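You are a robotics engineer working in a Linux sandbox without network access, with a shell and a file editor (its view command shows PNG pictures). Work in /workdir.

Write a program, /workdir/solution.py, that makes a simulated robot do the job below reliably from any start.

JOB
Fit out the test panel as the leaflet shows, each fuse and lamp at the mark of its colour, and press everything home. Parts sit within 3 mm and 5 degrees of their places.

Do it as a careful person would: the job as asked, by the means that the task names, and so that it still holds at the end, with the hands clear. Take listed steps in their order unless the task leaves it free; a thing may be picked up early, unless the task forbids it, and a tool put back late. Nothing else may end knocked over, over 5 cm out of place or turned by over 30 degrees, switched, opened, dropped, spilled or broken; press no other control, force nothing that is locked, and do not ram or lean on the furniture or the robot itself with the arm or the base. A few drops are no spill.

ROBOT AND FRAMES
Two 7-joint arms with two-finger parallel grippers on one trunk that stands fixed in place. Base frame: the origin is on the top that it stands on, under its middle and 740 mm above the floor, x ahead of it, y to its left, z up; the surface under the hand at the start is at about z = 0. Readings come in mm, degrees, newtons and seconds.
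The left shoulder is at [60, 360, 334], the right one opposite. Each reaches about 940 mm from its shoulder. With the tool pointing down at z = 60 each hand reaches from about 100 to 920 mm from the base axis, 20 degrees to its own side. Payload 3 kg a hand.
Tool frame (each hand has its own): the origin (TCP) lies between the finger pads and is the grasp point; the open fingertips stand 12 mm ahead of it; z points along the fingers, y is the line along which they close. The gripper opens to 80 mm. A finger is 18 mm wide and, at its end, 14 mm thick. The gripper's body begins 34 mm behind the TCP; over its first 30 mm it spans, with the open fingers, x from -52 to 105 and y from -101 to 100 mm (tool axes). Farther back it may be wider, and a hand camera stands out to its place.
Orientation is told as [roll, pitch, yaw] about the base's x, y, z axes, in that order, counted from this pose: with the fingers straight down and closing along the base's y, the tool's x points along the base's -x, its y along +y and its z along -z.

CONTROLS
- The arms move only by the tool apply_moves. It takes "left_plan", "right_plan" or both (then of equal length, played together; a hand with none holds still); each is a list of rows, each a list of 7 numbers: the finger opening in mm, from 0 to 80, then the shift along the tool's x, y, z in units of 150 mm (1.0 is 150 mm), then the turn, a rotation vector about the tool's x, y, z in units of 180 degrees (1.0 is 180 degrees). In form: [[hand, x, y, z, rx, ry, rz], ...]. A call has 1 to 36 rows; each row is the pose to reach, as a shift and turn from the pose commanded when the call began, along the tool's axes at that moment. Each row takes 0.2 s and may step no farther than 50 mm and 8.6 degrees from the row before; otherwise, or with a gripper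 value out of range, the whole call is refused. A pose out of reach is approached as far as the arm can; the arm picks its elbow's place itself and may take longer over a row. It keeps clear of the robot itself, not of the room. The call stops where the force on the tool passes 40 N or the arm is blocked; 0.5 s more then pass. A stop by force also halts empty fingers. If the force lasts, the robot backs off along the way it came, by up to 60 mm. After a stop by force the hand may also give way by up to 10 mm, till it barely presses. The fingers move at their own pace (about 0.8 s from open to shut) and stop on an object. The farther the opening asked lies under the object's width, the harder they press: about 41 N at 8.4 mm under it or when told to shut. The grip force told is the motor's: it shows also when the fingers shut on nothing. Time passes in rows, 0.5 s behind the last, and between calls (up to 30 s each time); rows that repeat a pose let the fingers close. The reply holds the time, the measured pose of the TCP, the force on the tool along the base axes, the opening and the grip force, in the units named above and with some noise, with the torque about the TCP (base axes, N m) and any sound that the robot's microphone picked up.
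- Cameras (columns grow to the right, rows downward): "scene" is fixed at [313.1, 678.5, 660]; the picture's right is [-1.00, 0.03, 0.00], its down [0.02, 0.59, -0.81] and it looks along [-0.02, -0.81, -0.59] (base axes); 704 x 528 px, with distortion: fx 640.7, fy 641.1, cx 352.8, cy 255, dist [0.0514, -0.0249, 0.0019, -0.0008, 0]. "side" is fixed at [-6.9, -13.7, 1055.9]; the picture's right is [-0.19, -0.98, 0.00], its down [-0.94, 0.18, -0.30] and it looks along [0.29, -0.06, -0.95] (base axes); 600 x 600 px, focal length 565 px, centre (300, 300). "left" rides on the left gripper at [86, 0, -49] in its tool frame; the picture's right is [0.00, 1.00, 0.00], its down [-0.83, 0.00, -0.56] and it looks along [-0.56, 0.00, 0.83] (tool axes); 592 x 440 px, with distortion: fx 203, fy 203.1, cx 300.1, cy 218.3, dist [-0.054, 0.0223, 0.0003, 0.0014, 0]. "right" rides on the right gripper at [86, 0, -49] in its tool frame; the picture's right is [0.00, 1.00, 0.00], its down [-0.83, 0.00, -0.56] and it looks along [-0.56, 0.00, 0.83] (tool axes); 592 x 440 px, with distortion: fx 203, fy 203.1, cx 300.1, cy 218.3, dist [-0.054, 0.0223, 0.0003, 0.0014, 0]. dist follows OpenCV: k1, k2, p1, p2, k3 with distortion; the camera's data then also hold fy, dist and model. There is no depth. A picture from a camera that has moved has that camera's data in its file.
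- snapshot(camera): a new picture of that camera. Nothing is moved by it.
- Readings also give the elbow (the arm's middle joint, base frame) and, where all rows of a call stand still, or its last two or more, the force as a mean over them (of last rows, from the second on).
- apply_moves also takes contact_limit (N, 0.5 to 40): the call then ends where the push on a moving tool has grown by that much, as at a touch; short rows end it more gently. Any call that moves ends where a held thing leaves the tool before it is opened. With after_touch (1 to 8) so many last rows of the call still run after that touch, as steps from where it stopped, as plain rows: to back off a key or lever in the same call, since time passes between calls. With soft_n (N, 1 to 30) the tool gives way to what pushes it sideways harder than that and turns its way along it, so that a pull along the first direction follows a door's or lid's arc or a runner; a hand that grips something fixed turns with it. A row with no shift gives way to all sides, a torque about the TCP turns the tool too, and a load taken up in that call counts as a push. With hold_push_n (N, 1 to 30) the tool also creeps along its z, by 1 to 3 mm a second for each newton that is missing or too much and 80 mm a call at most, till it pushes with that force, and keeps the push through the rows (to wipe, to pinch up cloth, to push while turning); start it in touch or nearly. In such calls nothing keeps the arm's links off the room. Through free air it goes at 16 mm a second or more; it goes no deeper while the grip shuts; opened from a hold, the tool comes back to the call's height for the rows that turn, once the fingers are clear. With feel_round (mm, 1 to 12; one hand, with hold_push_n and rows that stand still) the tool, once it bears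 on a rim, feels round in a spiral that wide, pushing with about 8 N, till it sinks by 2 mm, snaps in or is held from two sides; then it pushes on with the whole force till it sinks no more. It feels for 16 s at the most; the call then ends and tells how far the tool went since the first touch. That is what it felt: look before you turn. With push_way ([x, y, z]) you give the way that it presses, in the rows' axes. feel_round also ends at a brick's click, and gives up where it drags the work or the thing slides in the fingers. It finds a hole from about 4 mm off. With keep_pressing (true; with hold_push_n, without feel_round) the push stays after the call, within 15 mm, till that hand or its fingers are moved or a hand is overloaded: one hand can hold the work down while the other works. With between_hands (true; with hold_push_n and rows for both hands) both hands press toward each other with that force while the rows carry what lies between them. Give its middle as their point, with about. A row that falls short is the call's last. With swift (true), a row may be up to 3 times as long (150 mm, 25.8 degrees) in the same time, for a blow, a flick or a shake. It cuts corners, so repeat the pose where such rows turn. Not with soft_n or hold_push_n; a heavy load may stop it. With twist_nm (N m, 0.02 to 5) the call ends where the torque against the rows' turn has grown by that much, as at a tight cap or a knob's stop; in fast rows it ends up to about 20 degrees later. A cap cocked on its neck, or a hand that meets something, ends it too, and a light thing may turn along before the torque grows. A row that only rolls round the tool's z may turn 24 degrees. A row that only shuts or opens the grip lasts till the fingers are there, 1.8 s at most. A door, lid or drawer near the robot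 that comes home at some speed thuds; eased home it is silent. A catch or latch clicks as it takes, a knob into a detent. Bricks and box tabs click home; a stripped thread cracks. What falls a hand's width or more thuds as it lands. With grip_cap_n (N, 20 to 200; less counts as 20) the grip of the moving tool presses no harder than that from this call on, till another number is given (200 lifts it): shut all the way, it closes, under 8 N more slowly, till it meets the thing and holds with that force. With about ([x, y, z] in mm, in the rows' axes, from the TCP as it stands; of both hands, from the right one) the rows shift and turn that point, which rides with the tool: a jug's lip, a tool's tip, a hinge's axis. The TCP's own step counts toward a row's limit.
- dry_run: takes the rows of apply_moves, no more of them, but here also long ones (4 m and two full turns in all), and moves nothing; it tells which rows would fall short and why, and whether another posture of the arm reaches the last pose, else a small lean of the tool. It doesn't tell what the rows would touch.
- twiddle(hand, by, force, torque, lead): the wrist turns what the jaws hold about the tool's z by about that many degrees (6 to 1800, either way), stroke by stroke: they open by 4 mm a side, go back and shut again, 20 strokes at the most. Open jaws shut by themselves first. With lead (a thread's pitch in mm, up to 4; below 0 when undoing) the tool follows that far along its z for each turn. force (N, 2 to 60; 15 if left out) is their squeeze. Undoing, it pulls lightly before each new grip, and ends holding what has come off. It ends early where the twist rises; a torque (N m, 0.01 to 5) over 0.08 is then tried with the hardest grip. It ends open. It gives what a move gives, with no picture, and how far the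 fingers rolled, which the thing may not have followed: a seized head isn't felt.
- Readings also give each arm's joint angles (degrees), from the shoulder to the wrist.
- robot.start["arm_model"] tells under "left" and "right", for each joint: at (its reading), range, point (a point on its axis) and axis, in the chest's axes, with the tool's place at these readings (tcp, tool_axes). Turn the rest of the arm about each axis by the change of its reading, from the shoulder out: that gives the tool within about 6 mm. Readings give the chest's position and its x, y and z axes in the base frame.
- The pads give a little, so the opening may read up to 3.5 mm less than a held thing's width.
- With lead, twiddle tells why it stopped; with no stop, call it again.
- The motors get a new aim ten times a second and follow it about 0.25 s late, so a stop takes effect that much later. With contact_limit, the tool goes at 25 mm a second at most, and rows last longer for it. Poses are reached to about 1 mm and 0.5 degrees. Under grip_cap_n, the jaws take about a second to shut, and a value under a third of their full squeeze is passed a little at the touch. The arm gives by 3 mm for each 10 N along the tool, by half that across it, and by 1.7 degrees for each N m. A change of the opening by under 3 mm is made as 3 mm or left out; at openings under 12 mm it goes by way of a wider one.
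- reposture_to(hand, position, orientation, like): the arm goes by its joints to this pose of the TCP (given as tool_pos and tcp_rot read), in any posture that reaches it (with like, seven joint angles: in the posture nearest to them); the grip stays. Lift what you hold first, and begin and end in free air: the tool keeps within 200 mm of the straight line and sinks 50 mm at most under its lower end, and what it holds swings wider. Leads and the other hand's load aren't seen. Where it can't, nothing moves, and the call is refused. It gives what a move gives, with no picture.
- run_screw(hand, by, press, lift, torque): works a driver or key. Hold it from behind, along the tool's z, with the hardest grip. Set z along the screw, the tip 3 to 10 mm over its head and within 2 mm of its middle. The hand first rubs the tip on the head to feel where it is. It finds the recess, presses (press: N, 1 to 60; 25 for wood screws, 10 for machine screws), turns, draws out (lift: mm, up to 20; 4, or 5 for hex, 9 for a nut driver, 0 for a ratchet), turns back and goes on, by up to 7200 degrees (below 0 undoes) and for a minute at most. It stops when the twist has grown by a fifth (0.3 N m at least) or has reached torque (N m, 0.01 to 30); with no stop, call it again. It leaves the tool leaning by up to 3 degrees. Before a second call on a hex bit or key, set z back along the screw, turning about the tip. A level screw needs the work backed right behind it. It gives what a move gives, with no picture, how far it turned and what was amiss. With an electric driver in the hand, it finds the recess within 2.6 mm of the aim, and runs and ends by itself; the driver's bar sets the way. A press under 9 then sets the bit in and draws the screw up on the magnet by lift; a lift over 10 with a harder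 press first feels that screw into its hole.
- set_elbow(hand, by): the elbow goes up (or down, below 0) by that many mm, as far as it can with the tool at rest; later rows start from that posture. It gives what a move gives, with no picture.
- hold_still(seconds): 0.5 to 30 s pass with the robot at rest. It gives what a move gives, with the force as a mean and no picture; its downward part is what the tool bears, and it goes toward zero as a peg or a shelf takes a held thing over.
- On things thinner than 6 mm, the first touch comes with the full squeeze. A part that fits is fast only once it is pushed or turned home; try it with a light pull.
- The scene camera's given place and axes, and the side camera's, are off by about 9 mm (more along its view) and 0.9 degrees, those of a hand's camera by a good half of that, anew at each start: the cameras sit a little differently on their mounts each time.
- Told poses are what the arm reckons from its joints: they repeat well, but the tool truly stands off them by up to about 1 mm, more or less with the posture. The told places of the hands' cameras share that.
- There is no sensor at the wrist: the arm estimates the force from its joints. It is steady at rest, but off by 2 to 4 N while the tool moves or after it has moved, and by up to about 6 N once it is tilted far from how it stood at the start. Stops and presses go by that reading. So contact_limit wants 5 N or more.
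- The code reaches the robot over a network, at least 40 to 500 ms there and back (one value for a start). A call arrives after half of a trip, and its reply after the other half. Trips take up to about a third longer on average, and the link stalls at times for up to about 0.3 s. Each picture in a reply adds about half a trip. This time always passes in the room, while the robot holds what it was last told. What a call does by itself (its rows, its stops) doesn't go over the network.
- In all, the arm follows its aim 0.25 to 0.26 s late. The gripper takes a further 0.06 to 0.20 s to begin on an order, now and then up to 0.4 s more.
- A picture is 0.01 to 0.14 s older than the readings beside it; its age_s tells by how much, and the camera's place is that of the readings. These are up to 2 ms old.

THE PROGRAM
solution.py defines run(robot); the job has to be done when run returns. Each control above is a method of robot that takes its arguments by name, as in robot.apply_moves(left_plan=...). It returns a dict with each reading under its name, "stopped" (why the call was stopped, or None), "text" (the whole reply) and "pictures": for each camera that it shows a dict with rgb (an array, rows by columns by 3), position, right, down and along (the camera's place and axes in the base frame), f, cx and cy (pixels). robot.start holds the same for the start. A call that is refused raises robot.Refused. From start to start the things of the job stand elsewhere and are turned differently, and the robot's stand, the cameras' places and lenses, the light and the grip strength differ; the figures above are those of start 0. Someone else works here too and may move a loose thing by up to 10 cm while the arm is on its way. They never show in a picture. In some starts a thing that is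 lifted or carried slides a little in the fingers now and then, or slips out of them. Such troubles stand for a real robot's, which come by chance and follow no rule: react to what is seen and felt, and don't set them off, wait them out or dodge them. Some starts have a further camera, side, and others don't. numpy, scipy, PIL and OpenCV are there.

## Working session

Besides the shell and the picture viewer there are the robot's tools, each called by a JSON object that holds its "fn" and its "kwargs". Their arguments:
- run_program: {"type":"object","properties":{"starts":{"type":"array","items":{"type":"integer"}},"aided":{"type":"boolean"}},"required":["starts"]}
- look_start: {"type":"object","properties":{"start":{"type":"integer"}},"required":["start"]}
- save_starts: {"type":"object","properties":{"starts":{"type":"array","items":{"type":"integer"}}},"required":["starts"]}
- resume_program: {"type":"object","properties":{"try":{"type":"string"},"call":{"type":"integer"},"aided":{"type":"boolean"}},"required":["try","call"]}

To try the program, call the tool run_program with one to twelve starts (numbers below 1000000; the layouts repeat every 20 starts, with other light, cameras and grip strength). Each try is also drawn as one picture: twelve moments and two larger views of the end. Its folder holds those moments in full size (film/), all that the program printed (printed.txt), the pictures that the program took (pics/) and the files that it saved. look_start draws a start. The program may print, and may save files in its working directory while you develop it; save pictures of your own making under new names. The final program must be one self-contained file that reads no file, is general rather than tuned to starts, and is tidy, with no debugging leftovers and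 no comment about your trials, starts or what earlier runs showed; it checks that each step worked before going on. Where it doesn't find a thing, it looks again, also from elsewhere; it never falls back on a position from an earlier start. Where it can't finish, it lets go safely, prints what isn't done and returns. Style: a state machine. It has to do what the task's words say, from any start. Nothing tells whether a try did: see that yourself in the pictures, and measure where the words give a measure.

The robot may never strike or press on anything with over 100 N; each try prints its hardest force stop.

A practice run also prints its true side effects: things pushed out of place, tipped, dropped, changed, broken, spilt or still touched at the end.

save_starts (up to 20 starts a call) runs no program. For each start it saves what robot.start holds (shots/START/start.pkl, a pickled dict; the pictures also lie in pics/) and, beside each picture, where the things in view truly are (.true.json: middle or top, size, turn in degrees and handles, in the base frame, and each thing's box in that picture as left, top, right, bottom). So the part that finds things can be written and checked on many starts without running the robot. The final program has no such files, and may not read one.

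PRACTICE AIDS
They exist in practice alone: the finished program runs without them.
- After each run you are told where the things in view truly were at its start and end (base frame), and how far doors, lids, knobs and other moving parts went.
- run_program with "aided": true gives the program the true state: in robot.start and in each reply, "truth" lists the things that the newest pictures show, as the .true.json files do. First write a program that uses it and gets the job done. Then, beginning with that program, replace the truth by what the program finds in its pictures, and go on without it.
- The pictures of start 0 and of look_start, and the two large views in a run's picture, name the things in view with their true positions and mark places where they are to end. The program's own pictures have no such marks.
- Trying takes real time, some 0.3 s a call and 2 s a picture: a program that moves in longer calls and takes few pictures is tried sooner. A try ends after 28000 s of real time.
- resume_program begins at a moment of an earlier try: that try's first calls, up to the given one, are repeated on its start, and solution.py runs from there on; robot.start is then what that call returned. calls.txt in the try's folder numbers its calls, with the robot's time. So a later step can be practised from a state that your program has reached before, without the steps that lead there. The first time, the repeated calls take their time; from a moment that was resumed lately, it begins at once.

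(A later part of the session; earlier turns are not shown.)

```bash
cd /workdir && cat src/c_view.py && cat src/b_models.py
```

```text
# ---------------------------------------------------------------- pictures

def camera_frame(picture):
    pose = np.eye(4)
    axes = np.column_stack([picture['right'], picture['down'], picture['along']])
    pose[:3, :3] = Rotation.from_matrix(axes).as_matrix()
    pose[:3, 3] = picture['position']
    return pose


def sample(image, pixels):
    """Bilinear values of an image at a 2-D array of pixel positions."""
    return cv2.remap(image, pixels.astype(np.float32), None, cv2.INTER_LINEAR, borderMode=cv2.BORDER_REPLICATE)


def colour_map(rgb, white, colour):
    """How well each pixel matches a colour, from 0 to 1. Vivid colours go by their hue, which glare leaves alone."""
    def ramp(value, zero, one):
        return np.clip((value - zero) / (one - zero), 0, 1)

    balanced = np.moveaxis(rgb / white, -1, 0)
    red, green, blue = balanced
    hue = np.degrees(np.arctan2(np.sqrt(3) * (green - blue), 2 * red - green - blue))
    chroma = np.ptp(balanced, axis=0)
    saturation = chroma / (balanced.max(0) + 0.04)
    red, green, blue = np.log(balanced + 0.04)
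    redness, warmth, light = red - green, red - blue, green - np.median(green)
    dark = ramp(light, -0.1, -0.85) * ramp(redness, 0.65, 0.5)
    if colour == 'red':
        match = ramp(np.abs(hue), 16, 11) * np.maximum(ramp(saturation, 0.42, 0.55), ramp(chroma, 0.25, 0.4))
    elif colour == 'orange':
        match = ramp(np.abs(hue - 21), 11, 6) * np.maximum(ramp(saturation, 0.57, 0.7), ramp(chroma, 0.28, 0.4))
    elif colour == 'yellow':
        match = ramp(np.abs(hue - 56), 20, 14) * ramp(saturation, 0.33, 0.45)
    elif colour == 'blue':
        match = ramp(warmth, 0.05, -0.4)
    elif colour == 'white':
        match = ramp(warmth, 0.38, 0.2) * ramp(light, -0.9, -0.3)
    elif colour == 'brown':
        match = dark
    elif colour == 'maroon':
        match = dark * ramp(redness, 0.2, 0.34)
    elif colour == 'black':
        match = 0.6 * (dark + ramp(np.abs(warmth), 0.45, 0.2) * ramp(light, 0.1, -0.5))
    else:
        match = ramp(np.abs(warmth), 0.45, 0.12)
    return match.astype(np.float32)


@dataclass
class Camera:
    """What is known of a hand camera: its told seat on the tool, the error of that, and its colour cast."""
    seat: np.ndarray
    error: np.ndarray
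    white: np.ndarray


class View:
    """A picture of a hand camera."""

    def __init__(self, picture, camera, opening):
        self.camera = camera
        self.rgb = cv2.GaussianBlur(picture['rgb'].astype(np.float32), (0, 0), 0.6)
        self.size = np.array(self.rgb.shape[1::-1])
        self.focal = np.array([picture['f'], picture.get('fy', picture['f'])])
        self.centre = np.array([picture['cx'], picture['cy']])
        self.dist = np.array(picture.get('dist', np.zeros(5)), float)
        self.told = camera_frame(picture)
        self.tool = self.told @ inv(camera.seat)
        self.hand = Body(hand_solids(round(opening)), self.tool)
        self.maps = {}

    @property
    def pose(self):
        return self.told @ self.camera.error

    def lens(self, points):
        """Pixels of points given in the camera's own frame."""
        x, y = np.moveaxis(points[..., :2] / np.maximum(points[..., 2:], 1), -1, 0).clip(-2.5, 2.5)
        k1, k2, p1, p2, k3 = self.dist
        r = x * x + y * y
        bend = 1 + r * (k1 + r * (k2 + r * k3))
        return np.stack([x * bend + 2 * p1 * x * y + p2 * (r + 2 * x * x),
                         y * bend + p1 * (r + 2 * y * y) + 2 * p2 * x * y], -1) * self.focal + self.centre

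    def project(self, points):
        return self.lens(placed(inv(self.pose), points))

    def ground(self, pixels, height):
        """Where the lines of sight through the pixels meet a level plane."""
        flat = (np.reshape(pixels, (-1, 1, 2)) - self.centre) / self.focal
        flat = cv2.undistortPoints(flat, np.eye(3), self.dist).reshape(-1, 2)
        rays = np.c_[flat, np.ones(len(flat))] @ self.pose[:3, :3].T
        eye = self.pose[:3, 3]
        return eye + rays * ((height - eye[2]) / np.minimum(rays[:, 2:], -0.05))

    def shows(self, points, others=()):
        """Which of the points lie in the picture, covered neither by the hand nor by the other bodies."""
        pixels = self.project(points)
        seen = ((pixels > 6) & (pixels < self.size - 6)).all(1)
        for body, margin in [(self.hand, 1.5)] + [(other, 0.7) for other in others]:
            seen &= ~hidden(points, self.pose[:3, 3], body, margin)
        return seen

    @cached_property
    def free(self):
        """A map that is 1 where the hand is not in the way."""
        columns, rows = np.meshgrid(*(np.arange(1.5, n, 4) for n in self.size))
        points = self.ground(np.stack([columns, rows], -1), self.pose[2, 3] - 300)
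        free = ~hidden(points, self.pose[:3, 3], self.hand, 2).reshape(rows.shape)
        return cv2.resize(free.astype(np.float32), tuple(self.size))

    def likeness(self, colour, known=()):
        """A map, from 0 to 1, of how well each pixel matches a colour, leaving out known things of that colour."""
        if colour not in self.maps:
            self.maps[colour] = colour_map(self.rgb, self.camera.white, colour) * self.free
        match = self.maps[colour].copy()
        for body in known:
            for solid in body.solids:
                seen = placed(inv(self.pose) @ body.pose, solid.points)
                if (solid.colour == colour or {solid.colour, colour} == {'white', 'grey'}) and seen[:, 2].min() > 20:
                    cv2.fillConvexPoly(match, cv2.convexHull(self.lens(seen).round().astype(np.int32)), 0)
        return match


@dataclass
class Outline:
    """Points on a body's visible edges, in its own frame, with their outward normals in the picture."""
    points: np.ndarray
    normals: np.ndarray
    solid: np.ndarray

    def only(self, keep):
        return Outline(self.points[keep], self.normals[keep], self.solid[keep])


def outline(view, body, others=(), gap=2.5):
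    to_camera = inv(view.pose) @ body.pose
    starts, ends, owner = [], [], []
    for index, solid in enumerate(body.solids):
        if not solid.traced:
            continue
        seen = placed(to_camera, solid.points)
        flat = (seen[:, :2] / np.maximum(seen[:, 2:], 1)).astype(np.float32)
        size = solid.rings.shape[1]
        loops = [cv2.convexHull(flat, returnPoints=False).ravel()]
        for rim in solid.rims:
            first = rim % len(solid.rings) * size
            ring = np.arange(first, first + size)
            loops.append(ring if cv2.contourArea(flat[ring], True) > 0 else ring[::-1])
        for a, b in sorted({pair for loop in loops for pair in zip(loop, np.roll(loop, -1))}):
            starts.append(solid.points[a])
            ends.append(solid.points[b])
            owner.append(index)
    starts, steps = np.array(starts), np.array(ends) - starts
    lengths = norm(view.lens(placed(to_camera, starts + steps)) - view.lens(placed(to_camera, starts)), axis=1)
    lengths = lengths.clip(1e-6, 600)
    marks = np.arange(gap / 2, lengths.sum(), gap)
    edge = np.searchsorted(np.cumsum(lengths), marks).clip(0, len(lengths) - 1)
    points = starts[edge] + steps[edge] * (1 - (np.cumsum(lengths)[edge] - marks) / lengths[edge])[:, None]
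    along = view.lens(placed(to_camera, points + 0.01 * steps[edge])) - view.lens(placed(to_camera, points))
    normals = along[:, ::-1] * (1, -1) / (norm(along, axis=1, keepdims=True) + 1e-12)
    world = placed(body.pose, points)
    keep = view.shows(world, others) & ~hidden(world, view.pose[:3, 3], body, -0.25)
    return Outline(points, normals, np.array(owner)[edge]).only(keep)


def find_edges(view, pixels, normals, reach):
    """The offset along each normal to the nearest clear edge, and a weight from 0 to 1 for its contrast."""
    offsets = np.arange(-reach - 1.25, reach + 1.26, 0.25)
    profile = sample(view.rgb, pixels[:, None] + normals[:, None] * offsets[:, None])
    profile *= 6 / np.sqrt(profile.mean((1, 2), keepdims=True) + 20)
    slope = cv2.GaussianBlur(norm(profile[:, 6:] - profile[:, :-6], axis=2), (9, 1), 1.5)
    offsets = offsets[3:-3]
    left, peak, right = slope[:, :-2], slope[:, 1:-1], slope[:, 2:]
    merit = peak * ((peak >= left) & (peak >= right)) * np.exp(-0.5 * (offsets[1:-1] / reach) ** 2)
    rows, best = np.arange(len(pixels)), merit.argmax(1)
    left, peak, right = left[rows, best], peak[rows, best], right[rows, best]
    fine = 0.125 * np.clip((left - right) / (left - 2 * peak + right - 1e-9), -1, 1)
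    return offsets[best + 1] + fine, np.clip((peak - 2) / 10, 0, 1) * (merit[rows, best] > 0)


def fit_edges(traces, to_camera, spread, reaches):
    """Parameters, near zero within `spread`, that lay outlines on the edges in their pictures.

    `traces` pairs views with outlines; to_camera(parameters, view) carries an outline into a camera's frame.
    Also returns the share of the outline that ends up on an edge.
    """
    traces = [(view, line) for view, line in traces if len(line.points)]
    spread = np.array(spread, float)
    values = np.zeros(len(spread))
    total = sum(len(line.points) for _, line in traces)
    if total < 12:
        return values, 0.0
    noise = 0.3 * np.sqrt(total / (25 * len(traces)) + 1)

    def pixels(scaled):
        return [view.lens(placed(to_camera(scaled * spread, view), line.points)) for view, line in traces]

    normals = np.vstack([line.normals for _, line in traces])
    for reach in reaches:
        now = pixels(values)
        found = [find_edges(view, at, line.normals, reach) for (view, line), at in zip(traces, now)]
        offset, weight = np.hstack(found)
        goal = (np.vstack(now) * normals).sum(1) + offset

        def misses(scaled):
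            return (np.vstack(pixels(scaled)) * normals).sum(1) - goal

        def residuals(scaled):
            miss, soft = misses(scaled), reach / 4
            return np.r_[np.sign(miss) * soft * np.sqrt(np.log1p((miss / soft) ** 2)) * weight / noise, scaled]

        values = least_squares(residuals, values, max_nfev=6, x_scale='jac').x
    return values * spread, float(np.mean(np.minimum(2 * weight, 1) * (np.abs(misses(values)) < 0.7)))


def fit_pose(views, body, spread, others=(), reaches=(3, 2, 1.5), pivot=None, within=np.inf):
    """The body with its pose refined against the pictures, and the share of its outline that they bear out.

    `spread` tells how far it may be off: shifts along and turns about the axes of the pivot (by default the base
    axes at its middle). Only edges `within` that distance of the pivot count.
    """
    pivot = frame(body.middle) if pivot is None else pivot
    traces = []
    for view in views:
        line = outline(view, body, others)
        traces.append((view, line.only(norm(placed(body.pose, line.points) - pivot[:3, 3], axis=1) < within)))
    backs = {view: inv(view.pose) for view in views}
    change, support = fit_edges(traces, lambda x, view: backs[view] @ nudged(body.pose, x, pivot), spread, reaches)
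    return Body(body.solids, nudged(body.pose, change, pivot)), support


@lru_cache
def hand_solids(opening):
    """The fingers and the gripper's body in the tool frame."""
    solids = [box(0, 0, -90, -34, 42, 202), box(-36, 0, -100, -37, 32, 44), box(80, 0, -75, -34, 50, 50),
              box(0, 0, -290, -100, 110, 110, corner=30)]
    for side in (-1, 1):
        def section(z, inner, outer, width):
            return [(x * width / 2, side * (opening / 2 + y), z) for x in (-1, 1) for y in (inner, outer)]
        solids += [Solid([section(12, 0, 13.5, 18), section(-8, 0, 16, 18)]),
                   Solid([section(-6, 5, 16, 20), section(-34, 22, 36, 22)])]
    return solids


@lru_cache
def hand_points(opening):
    """Points all over the hand's surface, and the few of them that are its outermost corners."""
    points = []
    for solid in hand_solids(opening):
        corners = solid.points[ConvexHull(solid.points).simplices]
        for a, b, c in corners:
            u, v = np.meshgrid(*(np.linspace(0, 1, int(norm(side) / 5) + 2) for side in (b - a, c - a)))
            inside = u + v < 1.001
            points.append(a + np.outer(u[inside], b - a) + np.outer(v[inside], c - a))
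    points = np.vstack(points)
    corners = np.vstack([solid.points for solid in hand_solids(opening)])
    return (points[np.unique((points / 2.5).round(), axis=0, return_index=True)[1]],
            corners[ConvexHull(corners).vertices])


COLOURS = ('red', 'yellow', 'blue')
COLUMNS = (122, 64, 6)
MARK_X, FUSE_X, LAMP_X, CAN_X, RELAY_X = 20, -40, 58, 58, -62
ROWS = (-58, -122)
KNOB_AT = (-2, -90)
BOARD_TOP, PANEL_TOP = 12, 36
BOARD = box(45, 0, -PANEL_TOP, BOARD_TOP - PANEL_TOP, 310, 780)
PLATE = box(0, 0, BOARD_TOP - PANEL_TOP, -1.5, 189.5, 309.5, corner=1.5)


@lru_cache
def fittings(marks):
    """What is on the bare panel, with marks of these colours. Its origin is the middle of the panel's top."""
    solids = [lathe(x, y, [(0.5, 3.5)]) for x, y in product((-87, 87), (-147, 147))]
    for y, colour in zip(COLUMNS, marks):
        solids += [block(MARK_X, y, [(0.4, 24.3, 24.3)], colour=colour),
                   box(FUSE_X, y, 0.5, 9.2, 65.8, 26.8, corner=1.5, colour='white'),
                   lathe(LAMP_X, y, [(13.5, 7.7)]), drum(LAMP_X, y, 0, 13.5, 13.3, traced=False)]
        solids += [box(FUSE_X + x, y, 9, 25, 17, 21, colour='yellow', traced=False) for x in (-22, 22)]
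    for y, outer, inner in zip(ROWS, (21.6, 17.1), (17.9, 13.3)):
        solids += [lathe(CAN_X, y, [(15.2, outer)]), lathe(CAN_X, y, [(15.2, inner)]),
                   drum(CAN_X, y, 0, 15.2, outer, traced=False),
                   box(RELAY_X, y, 0, 11.9, 37.9, 31.9, corner=1.5, colour='white')]
        solids += [lathe(RELAY_X + x, y + side, [(11.9, 2.2)]) for x, side in ((10, 0), (-8, 8), (-8, -8))]
    return solids + [lathe(*KNOB_AT, [(5.2, 12)]), drum(*KNOB_AT, 0, 20, 4.5, traced=False)]


@dataclass(eq=False)
class Kind:
    """A kind of part. Its frame stands at its foot, z up; the first solid is the one it is known by."""
    name: str
    solids: list
    period: int             # it looks alike after a turn of so much about z; 0 if it is round
    widths: dict            # its width between the fingers, by the tool's turn against it
    grips: tuple            # heights of the grasp point over its foot, best first
    seated: float           # height of its foot over the panel when it is home
    entry: float            # how far above home it can first touch its socket
    push: float
    clicks: bool = True
    offsets: tuple = (0,)   # where along its x it can be held
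    holder: tuple = ()      # what it is laid out in, in its own frame
    raised: float = 0       # how far that holds its foot off the board
    fallen: tuple = ()      # (pitch, roll) in which it may lie after a fall
    axis: int = None        # which of its axes it is round about
    plain: float = 1        # how plainly it stands out against wood

    @property
    def stances(self):
        """The poses in which it can rest on a level floor, upright first."""
        poses = [frame(pitch=pitch, roll=roll) for pitch, roll in [(0, 0), *self.fallen]]
        return [shifted(pose, z=-Body(self.solids, pose).points[:, 2].min()) for pose in poses]

    def unspun(self, body):
        """The body with a standard turn about the axis that it is round about; that turn cannot be seen."""
        if self.axis is None:
            return body
        direction = body.pose[:3, self.axis]
        towards, slope = heading(direction), np.degrees(np.arcsin(direction[2].clip(-1, 1)))
        pose = frame(body.middle, towards, 45 * self.axis - slope)
        if self.axis == 2 and abs(slope) > 45:
            pose = pose @ frame(yaw=-np.sign(slope) * towards)
        return Body(body.solids, pose @ frame(-self.solids[0].middle))

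    def settled(self, body, ground):
        """The body in the nearest pose in which it rests squarely, in its holder or on a floor of that height."""
        body, choices = self.unspun(body), []
        for stance in self.stances + [frame((0, 0, self.raised))]:
            axis = 0 if abs(stance[2, 0]) < 0.5 else 2
            pose = frame((0, 0, ground), heading(body.pose[:3, axis]) - heading(stance[:3, axis])) @ stance
            shift = body.middle - placed(pose, self.solids[0].middle)
            choices.append((norm(turn_between(pose, body.pose)) + 2 * abs(shift[2]), shifted(pose, *shift[:2])))
        return Body(body.solids, min(choices, key=lambda choice: choice[0])[1], level=True)


ROUND = range(-180, 180, 15)


def fuse_kind(colour):
    caps = [lathe(0, 0, [(end * 15.5, 6.9), (end * 24.9, 6.9), (end * 25.6, 6)], rims=[0]) for end in (-1, 1)]
    solids = [solid.moved(frame((0, 0, 7), pitch=90)) for solid in [drum(0, 0, -15.5, 15.5, 6.7, colour=colour)] + caps]
    cradle = [box(x, 0, -5, 7, 8, 22, traced=False) for x in (-20, 20)]
    return Kind(f'{colour} fuse', solids, 180, {0: 13, 180: 13, 90: 51, -90: 51}, (13,), 13, 12, 22,
                offsets=(0, -12, 12), holder=cradle, raised=5, axis=0)


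def lamp_kind(colour):
    solids = [lathe(0, 0, [(14, 11.1), (27.7, 11.1), (33, 9.8), (37, 6.6), (38.4, 3)], colour=colour),
              drum(0, 0, 0, 14, 7)]
    return Kind(f'{colour} lamp', solids, 0, dict.fromkeys(ROUND, 21), (31, 27, 21), 1, 14, 20,
                holder=[box(0, 0, 0, 14, 30, 66, traced=False)], fallen=[(90, 0)], axis=2)


def can_kind(name, radius, height, side, top, plain):
    solids = [lathe(0, 0, [(0, radius), (height - 0.9, radius), (height, radius - 0.9)], colour=side),
              lathe(0, 0, [(height + 0.8, radius - 1.5)], colour=top),
              box(0, 0, height, height + 8, 6, 15, traced=False)]
    return Kind(name, solids, 0, dict.fromkeys(ROUND, 2 * radius), (height - 12, height - 7, height / 2),
                0, 16, 20, clicks=False, fallen=[(90, 0)], axis=2, plain=plain)


FUSES = {colour: fuse_kind(colour) for colour in COLOURS}
LAMPS = {colour: lamp_kind(colour) for colour in COLOURS}
BIG_CAN = can_kind('big capacitor', 17.4, 62.3, 'grey', 'brown', 0.7)
SMALL_CAN = can_kind('small capacitor', 12.9, 50.3, 'black', 'maroon', 0.8)
COVER = Kind('fuse cover',
             [block(0, 0, [(0, 72.4, 34.4), (32, 72.4, 34.4), (33, 71.4, 32.4)], corner=1.5, colour='white'),
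              block(0, 0, [(33, 37.2, 14.8), (41.5, 37.2, 14.8), (42.5, 35.2, 12.8)], corner=1, colour='white')],
             180, {0: 34, 180: 34, 90: 72.6, -90: 72.6}, (32, 25, 18), 0, 29, 24, fallen=[(0, 90), (90, 0)])
KNOB = Kind('knob', [lathe(0, 0, [(11.3, 14.1), (13, 16), (21.6, 16), (25.8, 12.2)], colour='red'),
                     drum(0, 0, 0.5, 11.3, 8.8, colour='red')],
            0, dict.fromkeys(ROUND, 31), (20, 25, 16, 12), 10, 11, 22,
            fallen=[(90, 0), (60, 0), (180, 0)], axis=2)
RELAY = Kind('relay',
             [block(0, 0, [(17.2, 33.4, 27.4), (52.3, 33.4, 27.4), (53.1, 31.8, 25.8)], corner=0.8, colour='orange'),
              block(-10.9, 0, [(54.1, 6, 14)], colour='white'), box(0, 0, 11.5, 17.2, 33.4, 27.6, colour='black'),
              box(1, 0, 0, 11, 22, 20, traced=False)],
             360, {0: 27, 180: 27, 90: 33, -90: 33}, (36, 43), 2, 11, 25,
             holder=[box(0, 0, -1, 12, 44, 38, traced=False)], raised=1,
             fallen=[(90, 0), (-90, 0), (0, 90), (0, -90), (180, 0)])
```

```bash
cd /workdir && cat dev/y4.py dev/z10.py dev/r.py dev/ed.py dev/harness.py dev/inj.py dev/lg.sh dev/ev.sh
```

```text
# regression on normal runs: survey, approach, grasp, held
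exec(open('/workdir/dev/r.py').read())
from multiprocessing import Pool
import os
from collections import defaultdict
START={'blue fuse':[(280,224)],'yellow fuse':[(280,94)],'red fuse':[(280,159)],'fuse cover':[(400,95),(400,160),(400,225)],'blue lamp':[(205,160)],'yellow lamp':[(205,225)],'red lamp':[(205,95)],'small capacitor':[(325,-435)],'big capacitor':[(325,-355)],'knob':[(410,-395)],'relay':[(235,-355),(235,-435)]}
MODE=sys.argv[1]; KINDS=sys.argv[2].split(',') if len(sys.argv)>2 else ['']
def want(k): return any(w in k.name for w in KINDS)
def one(run):
    out=[]; L=logof(run)
    if 's' in MODE:
        i0=tags(run,'approach')[0]; j,_=restore(run,i0); cams=L[i0][1]['job']['cams']
        vs=[]
        for t,r in L[1:7]:
            side,p=list(r['pictures'].items())[0]; vs.append(View(p,Camera(*cams[side]),80))
        for k in dict.fromkeys(p.kind for p in j.parts):
            if not want(k): continue
            S=find_part(k,vs,[frame((0,0,k.raised))],j.board_area(0),Relief(j.floors()).under,[j.panel])
            for xy in START[k.name]:
                hit=[(s,b) for s,b in S if norm(b.middle[:2]-xy)<4 and tilt_of(b.pose)<8]
                out.append(('survey',k.name,hit[0][0] if hit else 0,run))
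                if hit and (not hit[0][1].level or abs(hit[0][1].pose[2,3]-12-k.raised)>2.5): out.append(('leaning',k.name,1,run))
            out.append(('false',k.name,-max([s for s,b in S if min(norm(b.middle[:2]-xy) for xy in START[k.name])>18]+[0]),run))
    if '017' in run: return out
    for i,(t,r) in enumerate(L):
        if not r.get('job') or r['job']['part'] is None: continue
        st=t.split()[-1]
        if not(st in('approach','grasp') and 'a' in MODE or st in ('lift','align') and 'h' in MODE): continue
        j,v=restore(run,i); k=j.part.kind
        if not want(k): continue
        if st in('approach','grasp'): out.append((st,k.name,sighting(k,j.part.body,[v],j.others(),3 if st=='approach' else .7)[0],f'{run}/{i}'))
        elif j.held is not None and v.hand and j.arm.opening>5:
            nxt=L[i+1][1]['job']['held']; ok=j.measure_held(v)
            b=j.load(v.tool); sc=(Contrast(k.solids,[v],())(b,[v])[0]+2*fit_pose([v],b,(.01,)*6,(),(1.5,))[1])/3/k.plain
            out.append(('held',k.name,sc*ok,f'{run}/{i}'))
            if nxt is not None: out.append(('helddiff',k.name,-norm((nxt-j.held)[:3,3]),f'{run}/{i}'))
    _L.clear()
    return out
runs=[d.split('/')[-1] for p in os.environ.get('R','021 024').split() for d in sorted(glob.glob(f'/workdir/runs/{p}*'))]
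with Pool(2) as p: R=sum(p.map(one,runs,chunksize=1),[])
T=defaultdict(list)
for what,name,s,run in R: T[what,name.split()[-1] if 'cap' not in name else name.split()[0]].append((round(float(s),2),run.replace('_start',':')))
for key in sorted(T):
    v=sorted(T[key]); print(*key,len(v),'med',v[len(v)//2][0],' '.join(f'{s}@{r}' for s,r in v[:3]))
# z10 run:index ... : outline of the part in work, and its colour map
exec(open('/workdir/dev/r.py').read())
top=[];bot=[]
for a in sys.argv[1:]:
    run,i=a.split('/'); run=run.replace(':','_start'); j,v=restore(run,int(i)); k=j.part.kind
    if j.held is not None: b=j.load(v.tool); others=()
    else: others=j.others(); s,b=sighting(k,j.part.body,[v],others,3)
    c=Contrast(k.solids,[v],others)
    top.append(draw(v,[b],others,size=300,pad=25,text=f'c{c(b,[v],others)[0]:.2f} e{fit_pose([v],b,(.01,)*6,others,(1.5,))[1]:.2f}'))
    v.raw=cv2.cvtColor((v.likeness(k.solids[0].colour,others)*255).astype(np.uint8),cv2.COLOR_GRAY2RGB); bot.append(draw(v,[b],others,size=300,pad=25))
sheet(top+bot,len(top))
import pickle,glob,sys,time,types
exec(''.join(open(f).read() for f in sorted(glob.glob('/workdir/src/*.py'))))
np.set_printoptions(precision=2,suppress=True,linewidth=170)
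_L={}
def logof(run):
    if run not in _L:
        if len(_L)>2: _L.clear()
        f=open(f'/workdir/runs/{run}/log.pkl','rb'); L=[]
        try:
            while True: L.append(pickle.load(f))
        except EOFError: pass
        _L[run]=L[0] if isinstance(L[0],list) else L
    return _L[run]
def restore(run,i):
    tag,r=logof(run)[i]; s=r['job']; j=Job.__new__(Job)
    side,p=list(r['pictures'].items())[0]
    j.panel=Body(fittings(tuple(s['marks'])),s['panel']); j.parts=parts_list(s['marks']); j.holders=[Body(j.parts[k].kind.holder,p) for k,p in s.get('holders',[])]; j.board=Body([BOARD],s.get('board',s['panel'])); j.lost_near=None; j.failed=[]
    for q,(pose,level,home) in zip(j.parts,s['parts']): q.body=None if pose is None else Body(q.kind.solids,pose); q.home=home; q.body and setattr(q.body,"level",level)
    j.part=None if s['part'] is None else j.parts[s['part']]; j.held=s['held']
    j.arm=types.SimpleNamespace(opening=s['opening'],side=side)
    v=View(p,Camera(*s['cams'][side]),s['opening']); v.raw=p['rgb']; v.tag=tag; v.i=i; v.truth=r.get('truth')
    return j,v
def tags(run,*words): return [i for i,(t,r) in enumerate(logof(run)) if all(w in t for w in words) and r.get('job')]
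def draw(v,bodies,others=(),size=400,pad=10,centre=None,r=None,gap=2.5,text=''):
    u=[v.project(placed(b.pose,outline(v,b,others,gap).points)) for b in bodies];u=np.vstack(u)
    c=(u.min(0)+u.max(0))/2 if centre is None else np.array(centre);r=r or np.ptp(u,axis=0).max()/2+pad;sc=size/(2*r)
    A=np.array([[-sc,0,size/2+sc*c[0]],[0,-sc,size/2+sc*c[1]]])
    im=cv2.warpAffine(v.raw[...,::-1].copy(),A,(size,size),flags=cv2.INTER_CUBIC)
    for q in u@A[:,:2].T+A[:,2]: cv2.rectangle(im,(int(q[0]),int(q[1])),(int(q[0])+1,int(q[1])+1),(0,255,0),-1)
    cv2.putText(im,f'{v.i} {text}',(3,12),0,0.45,(255,255,255),1)
    return im
def sheet(ims,n=4,f='/workdir/pics/a.png'):
    ims=list(ims);ims+=[ims[0]*0]*(-len(ims)%n)
    cv2.imwrite(f,np.vstack([np.hstack(ims[i:i+n]) for i in range(0,len(ims),n)]))
def six(T): return np.r_[T[:3,3],Rotation.from_matrix(T[:3,:3]).as_rotvec(degrees=True)]
def sub(f,a,b):
    s=open(f).read(); assert s.count(a)==1,(f,s.count(a),a); open(f,'w').write(s.replace(a,b))
A,B,C,D,E,F=('/workdir/src/'+n+'.py' for n in 'a_geom b_models c_view d_find e_arm f_job'.split())
H='/workdir/dev/harness.py'


# ======== development harness (not part of the final program)
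import pickle, time, traceback, sys, resource
np.set_printoptions(precision=1, suppress=True, linewidth=200)
class Log:
    n=0; f=None
    def append(s,e): s.f=s.f or open('log.pkl','wb'); pickle.dump(e,s.f); s.f.flush(); s.n+=1
    def __len__(s): return s.n
LOG=Log(); TXT=open('log.txt','w',1)
def log(*a): TXT.write(' '.join(f'{x:.2f}' if isinstance(x,(float,np.floating)) else str(x) for x in a)+'\n')
def six(T): return np.r_[T[:3,3],Rotation.from_matrix(T[:3,:3]).as_rotvec(degrees=True)]
def tool6(T): return np.r_[T[:3,3],tool_angles(T)]
NOW={'state':'','t':0,'n':0,'truth':None}
class Spy:
    def __init__(s,robot): s._r=robot; s.start=robot.start; s.Refused=robot.Refused
    def __getattr__(s,name):
        def call(**kw):
            r=(name=='apply_moves' and HOOK and HOOK(s._r,kw)) or getattr(s._r,name)(**kw); NOW['n']+=1; NOW['t']=r.get('t',NOW['t']); NOW['truth']=r.get('truth',NOW['truth'])
            if name=='apply_moves':
                side='left' if 'left_plan' in kw else 'right'; NOW['read']=r
                ex=[l for l in r['text'].split('\n') if not l.startswith(('t:','left_','right_','chest','right joints','left joints'))]
                log('     mv',NOW['n'],side[0],len(kw[side+'_plan']),{k:v for k,v in kw.items() if 'plan' not in k and k!='push_way'} or '',np.array(r[side+'_tool_pos']),np.array(r[side+'_tcp_rot']),'F',np.array(r[side+'_contact_force']),'w',r[side+'_opening'],'J',np.array(r[side+'_joint angles']).round().astype(int),' | '.join(ex)[:160])
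            elif name=='reposture_to': log('     REPOSTURE',kw['hand'],r['text'].split('\n')[-1][:100] if r['stopped'] else ''); PATH and PATH[-1].append(('','R'))
            elif name=='dry_run': log('     dry',r['text'][:100].replace('\n',' '))
            elif name=='snapshot':
                LOG.append((NOW['state'],dict(pictures=r['pictures'],read=NOW.get('read'),n=NOW['n'],truth=r.get('truth'),job=snap(NOW.get('job'))))); log('     pic',len(LOG)-1)
            return r
        return call
HOOK=None
def snap(j):
    if j is None or j.panel is None: return None
    return dict(board=j.board.pose,holders=[(k,h.pose) for h in j.holders for k,p in enumerate(j.parts) if p.kind.holder is h.solids],panel=j.panel.pose,marks=[q.colour for q in j.panel.solids if q.colour in COLOURS and q.traced],held=j.held,side=j.arm.side,
      parts=[(p.body and p.body.pose,p.body and p.body.level,p.home) for p in j.parts],sure=[p.sure for p in j.parts],part=j.parts.index(j.part) if j.part else None,
      cams={a.side:(a.camera.seat,a.camera.error,a.camera.white) for a in j.arms},opening=j.arm.opening)
def wrap(cls,name,after):
    f=getattr(cls,name)
    def g(self,*a,**k):
        r=f(self,*a,**k); after(self,r,*a); return r
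    setattr(cls,name,g)
_fit=fit_pose
def fit_pose(*a,**k):
    r=_fit(*a,**k); NOW['sup']=r[1]; return r
_sight=sighting
def sighting(*a,**k):
    r=_sight(*a,**k); NOW['score']=r[0]; return r
wrap(Job,'measure_held',lambda s,r,v:log('   held',r,six(frame(yaw=-tool_angles(v.tool)[0])@shifted(v.tool,*-v.tool[:3,3])@s.held)))
wrap(Job,'measure_panel',lambda s,r,v,p:log('   panel',r,six(s.panel.pose)[[0,1,2,5]],'seat',s.seat()[:3,3]))
wrap(Job,'off_seat',lambda s,r,b:log('   off_seat',np.array(r),'sup',NOW['sup']))
wrap(Job,'lose',lambda s,r,p:(log('   lose',p.kind.name,NOW['score']),PATH[-1].append(('','!'))))
def where(b): return f"({b.middle[0]:.0f},{b.middle[1]:.0f},{b.middle[2]:.0f} t{tilt_of(b.pose):.0f} h{heading(b.pose[:3,2 if 45<tilt_of(b.pose)<135 else 0]):.0f}{'' if b.level else '~'})"
wrap(Job,'follow',lambda s,r,v:log('   follow',len(v),where(r[1]),'off',norm(r[1].middle-s.part.body.middle),'score',r[0]))
_spot=Job.spot_missing
def spot_missing(s,*a,**k):
    miss=[p for p in s.parts if not p.body]; _spot(s,*a,**k)
    for p in miss:
        log('   found',p.kind.name,p.body and where(p.body))
        if PATH and p.body and p is s.part: PATH[-1].append(('',where(p.body)))
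Job.spot_missing=spot_missing
wrap(Job,'taken',lambda s,r,b:log('   taken score',NOW['score']))
_route=Planner.route; DEPTH=[0]
def route(s,body,stage,*a):
    n=NOW['n']; DEPTH[0]+=1
    try: r=_route(s,body,stage,*a)
    finally: DEPTH[0]-=1
    if not DEPTH[0]: log('   route',where(body),'stage',stage,'dry',NOW['n']-n,'effort',s.effort,r and (r.arm.side,round(r.width),round(r.opening),tool6(body.pose@r.grip).round(),tool6(r.goal@r.grip).round()))
    return r
Planner.route=route
wrap(Job,'calibrate_camera',lambda s,r,a,v:log('   cal',a.side,r,six(a.camera.error),six(s.panel.pose),a.camera.white))
PATH=[]
def _state(name):
    f=getattr(Job,name)
    def g(self):
        NOW['state']=f"{self.part.kind.name if self.part else ''} {name}"; NOW['job']=self; t=time.process_time()
        log('##',NOW['state'],'t',NOW['t'],'call',NOW['n'])
        if name=='next_part': PATH.append([])
        elif PATH: PATH[-1].append((self.part.kind.name if self.part else '',name))
        r=f(self); log('   cpu',time.process_time()-t)
        if STOP and STOP(self,name,r): return State.DONE
        return r
    setattr(Job,name,g)
STOP=None
for _s in State:
    if _s is not State.DONE: _state(_s.name.lower())
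VERBOSE=130
LET=dict(plan='P',search='S',approach='A',grasp='G',lift='L',carry='C',align='a',press='p',release='r',verify='v',set_down='D',put_back='B',dropped='X',find_panel_again='F',finish='Z')
NORMAL='plan approach grasp lift carry align press release verify'.split()
def run(robot):
    LOG.append(('start',robot.start))
    try: Job(Spy(robot)).run()
    except Exception: print(traceback.format_exc()[-900:])
    for p in PATH:
        if p and [n for _,n in p] not in (NORMAL,['finish'],['finish','R'],['plan','R']+NORMAL[1:]):
            t=p[0][0]+': '+''.join(LET.get(n,n) for _,n in p).replace('PAGLC','+').replace('aprv','=')
            log('PATH',t); print(t if len(t)<VERBOSE else t[:VERBOSE-20]+'...'+t[-17:])
    log('MEM',resource.getrusage(resource.RUSAGE_SELF).ru_maxrss/1e3,'CPU',time.process_time())

# ======== drop injection (development only)
import random
WHICH=range(14); LIFT_SHARE=0.6
INJ={'rng':None,'plan':{},'done':set()}
def HOOK(robot,kw):
    j=NOW['job']
    if INJ['rng'] is None: INJ['rng']=random.Random(int(sum(robot.start['pictures']['left']['rgb'][::7,::7].ravel().astype(int))))
    if j.part is None or j.held is None: return None
    k=j.parts.index(j.part); rng=INJ['rng']
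    if k in INJ['done'] or k not in WHICH: return None
    when=INJ['plan'].setdefault(k,'lift' if rng.random()<LIFT_SHARE else 'carry')
    if not NOW['state'].endswith(when) or 'contact_limit' in kw: return None
    INJ['done'].add(k)
    key=[n for n in kw if n.endswith('_plan')][0]; rows=kw[key]
    n=rng.randint(1,max(1,len(rows)-1)); w=min(80,j.arm.opening+4)
    new=[list(r) for r in rows[:n]]+[list(rows[min(n+i,len(rows)-1)]) for i in range(2)]
    new[n-1][0]=new[n][0]=new[n+1][0]=w
    robot.apply_moves(**{key:new})
    r=dict(robot.apply_moves(**{key:[[0,0,0,0,0,0,0]]*3})); r['stopped']='injected'; log('   INJECT',when,n,len(rows))
    return r
_fin=Job.finish
def finish(self):
    if self.part and not self.part.home:
        log('   GIVEUP'); PATH[-1].append(('','GIVEUP')); self.part.home=True
        if self.held is not None: self.lower_until_it_rests()
        if self.part.body is None: self.part.body=Body(self.part.kind.solids,frame((0,800,0)))
        return State.NEXT_PART
    return _fin(self)
Job.finish=finish
MOST_TRIES=16
#!/bin/bash
# lg.sh run 'pattern' nth count
f=$(ls -d /workdir/runs/$1*)/log.txt
n=$(grep -n -E "$2" $f | sed -n "${3:-1}p" | cut -d: -f1)
tail -n +$n $f | grep -v -E "^ +(cpu|dry)" | sed -E "s/ J \[[^]]*\]//; s/stopped in row ([0-9]+) \([a-z]+ hand\): the force on the tool changed.*/TOUCH\1/; s/\{'contact_limit': ([0-9]+)\}/c\1/; s/'hold_push_n': /push/; s/'soft_n': /s/; s/ +/ /g; s/ call [0-9]+//; s/\[ /[/g; s/\.00//; s/np.float64//g; s/array//g" | awk '/^ pic/{p=$2; next} /^ (held|follow|panel)/{print p":"$0; next} {print}' | cut -c1-${5:-150} | head -${4:-40}
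#!/bin/bash
# ev.sh run 'from pattern' nth count : events only
f=/workdir/runs/$1/log.txt
n=$(grep -n -E "$2" $f | sed -n "${3:-1}p" | cut -d: -f1)
tail -n +$n $f | grep -E "^ +(pic|route|follow|found|lose|taken|held|INJECT|REPOST|GIVEUP)|^##.*(set_down|put_back|dropped|release)|short|stopped|blocked" | sed -E "s/ J \[[^]]*\]//; s/np.float64//g; s/array//g; s/stopped in row ([0-9]+) \([a-z]+ hand\): the force on the tool changed.*/TOUCH\1/; s/\{'contact_limit': ([0-9]+)\}/c\1/; s/ +/ /g; s/\[ /[/g; s/\.,/,/g; s/\.\]/]/g; s/, /,/g; s/ t [0-9.]+ call.*//" | grep -v "^ dry" | awk '/^ pic/{p=$2; next} /^ (held|follow|taken)/{print p":"$0; next} {print}' | cut -c1-${5:-150} | head -${4:-40}
```

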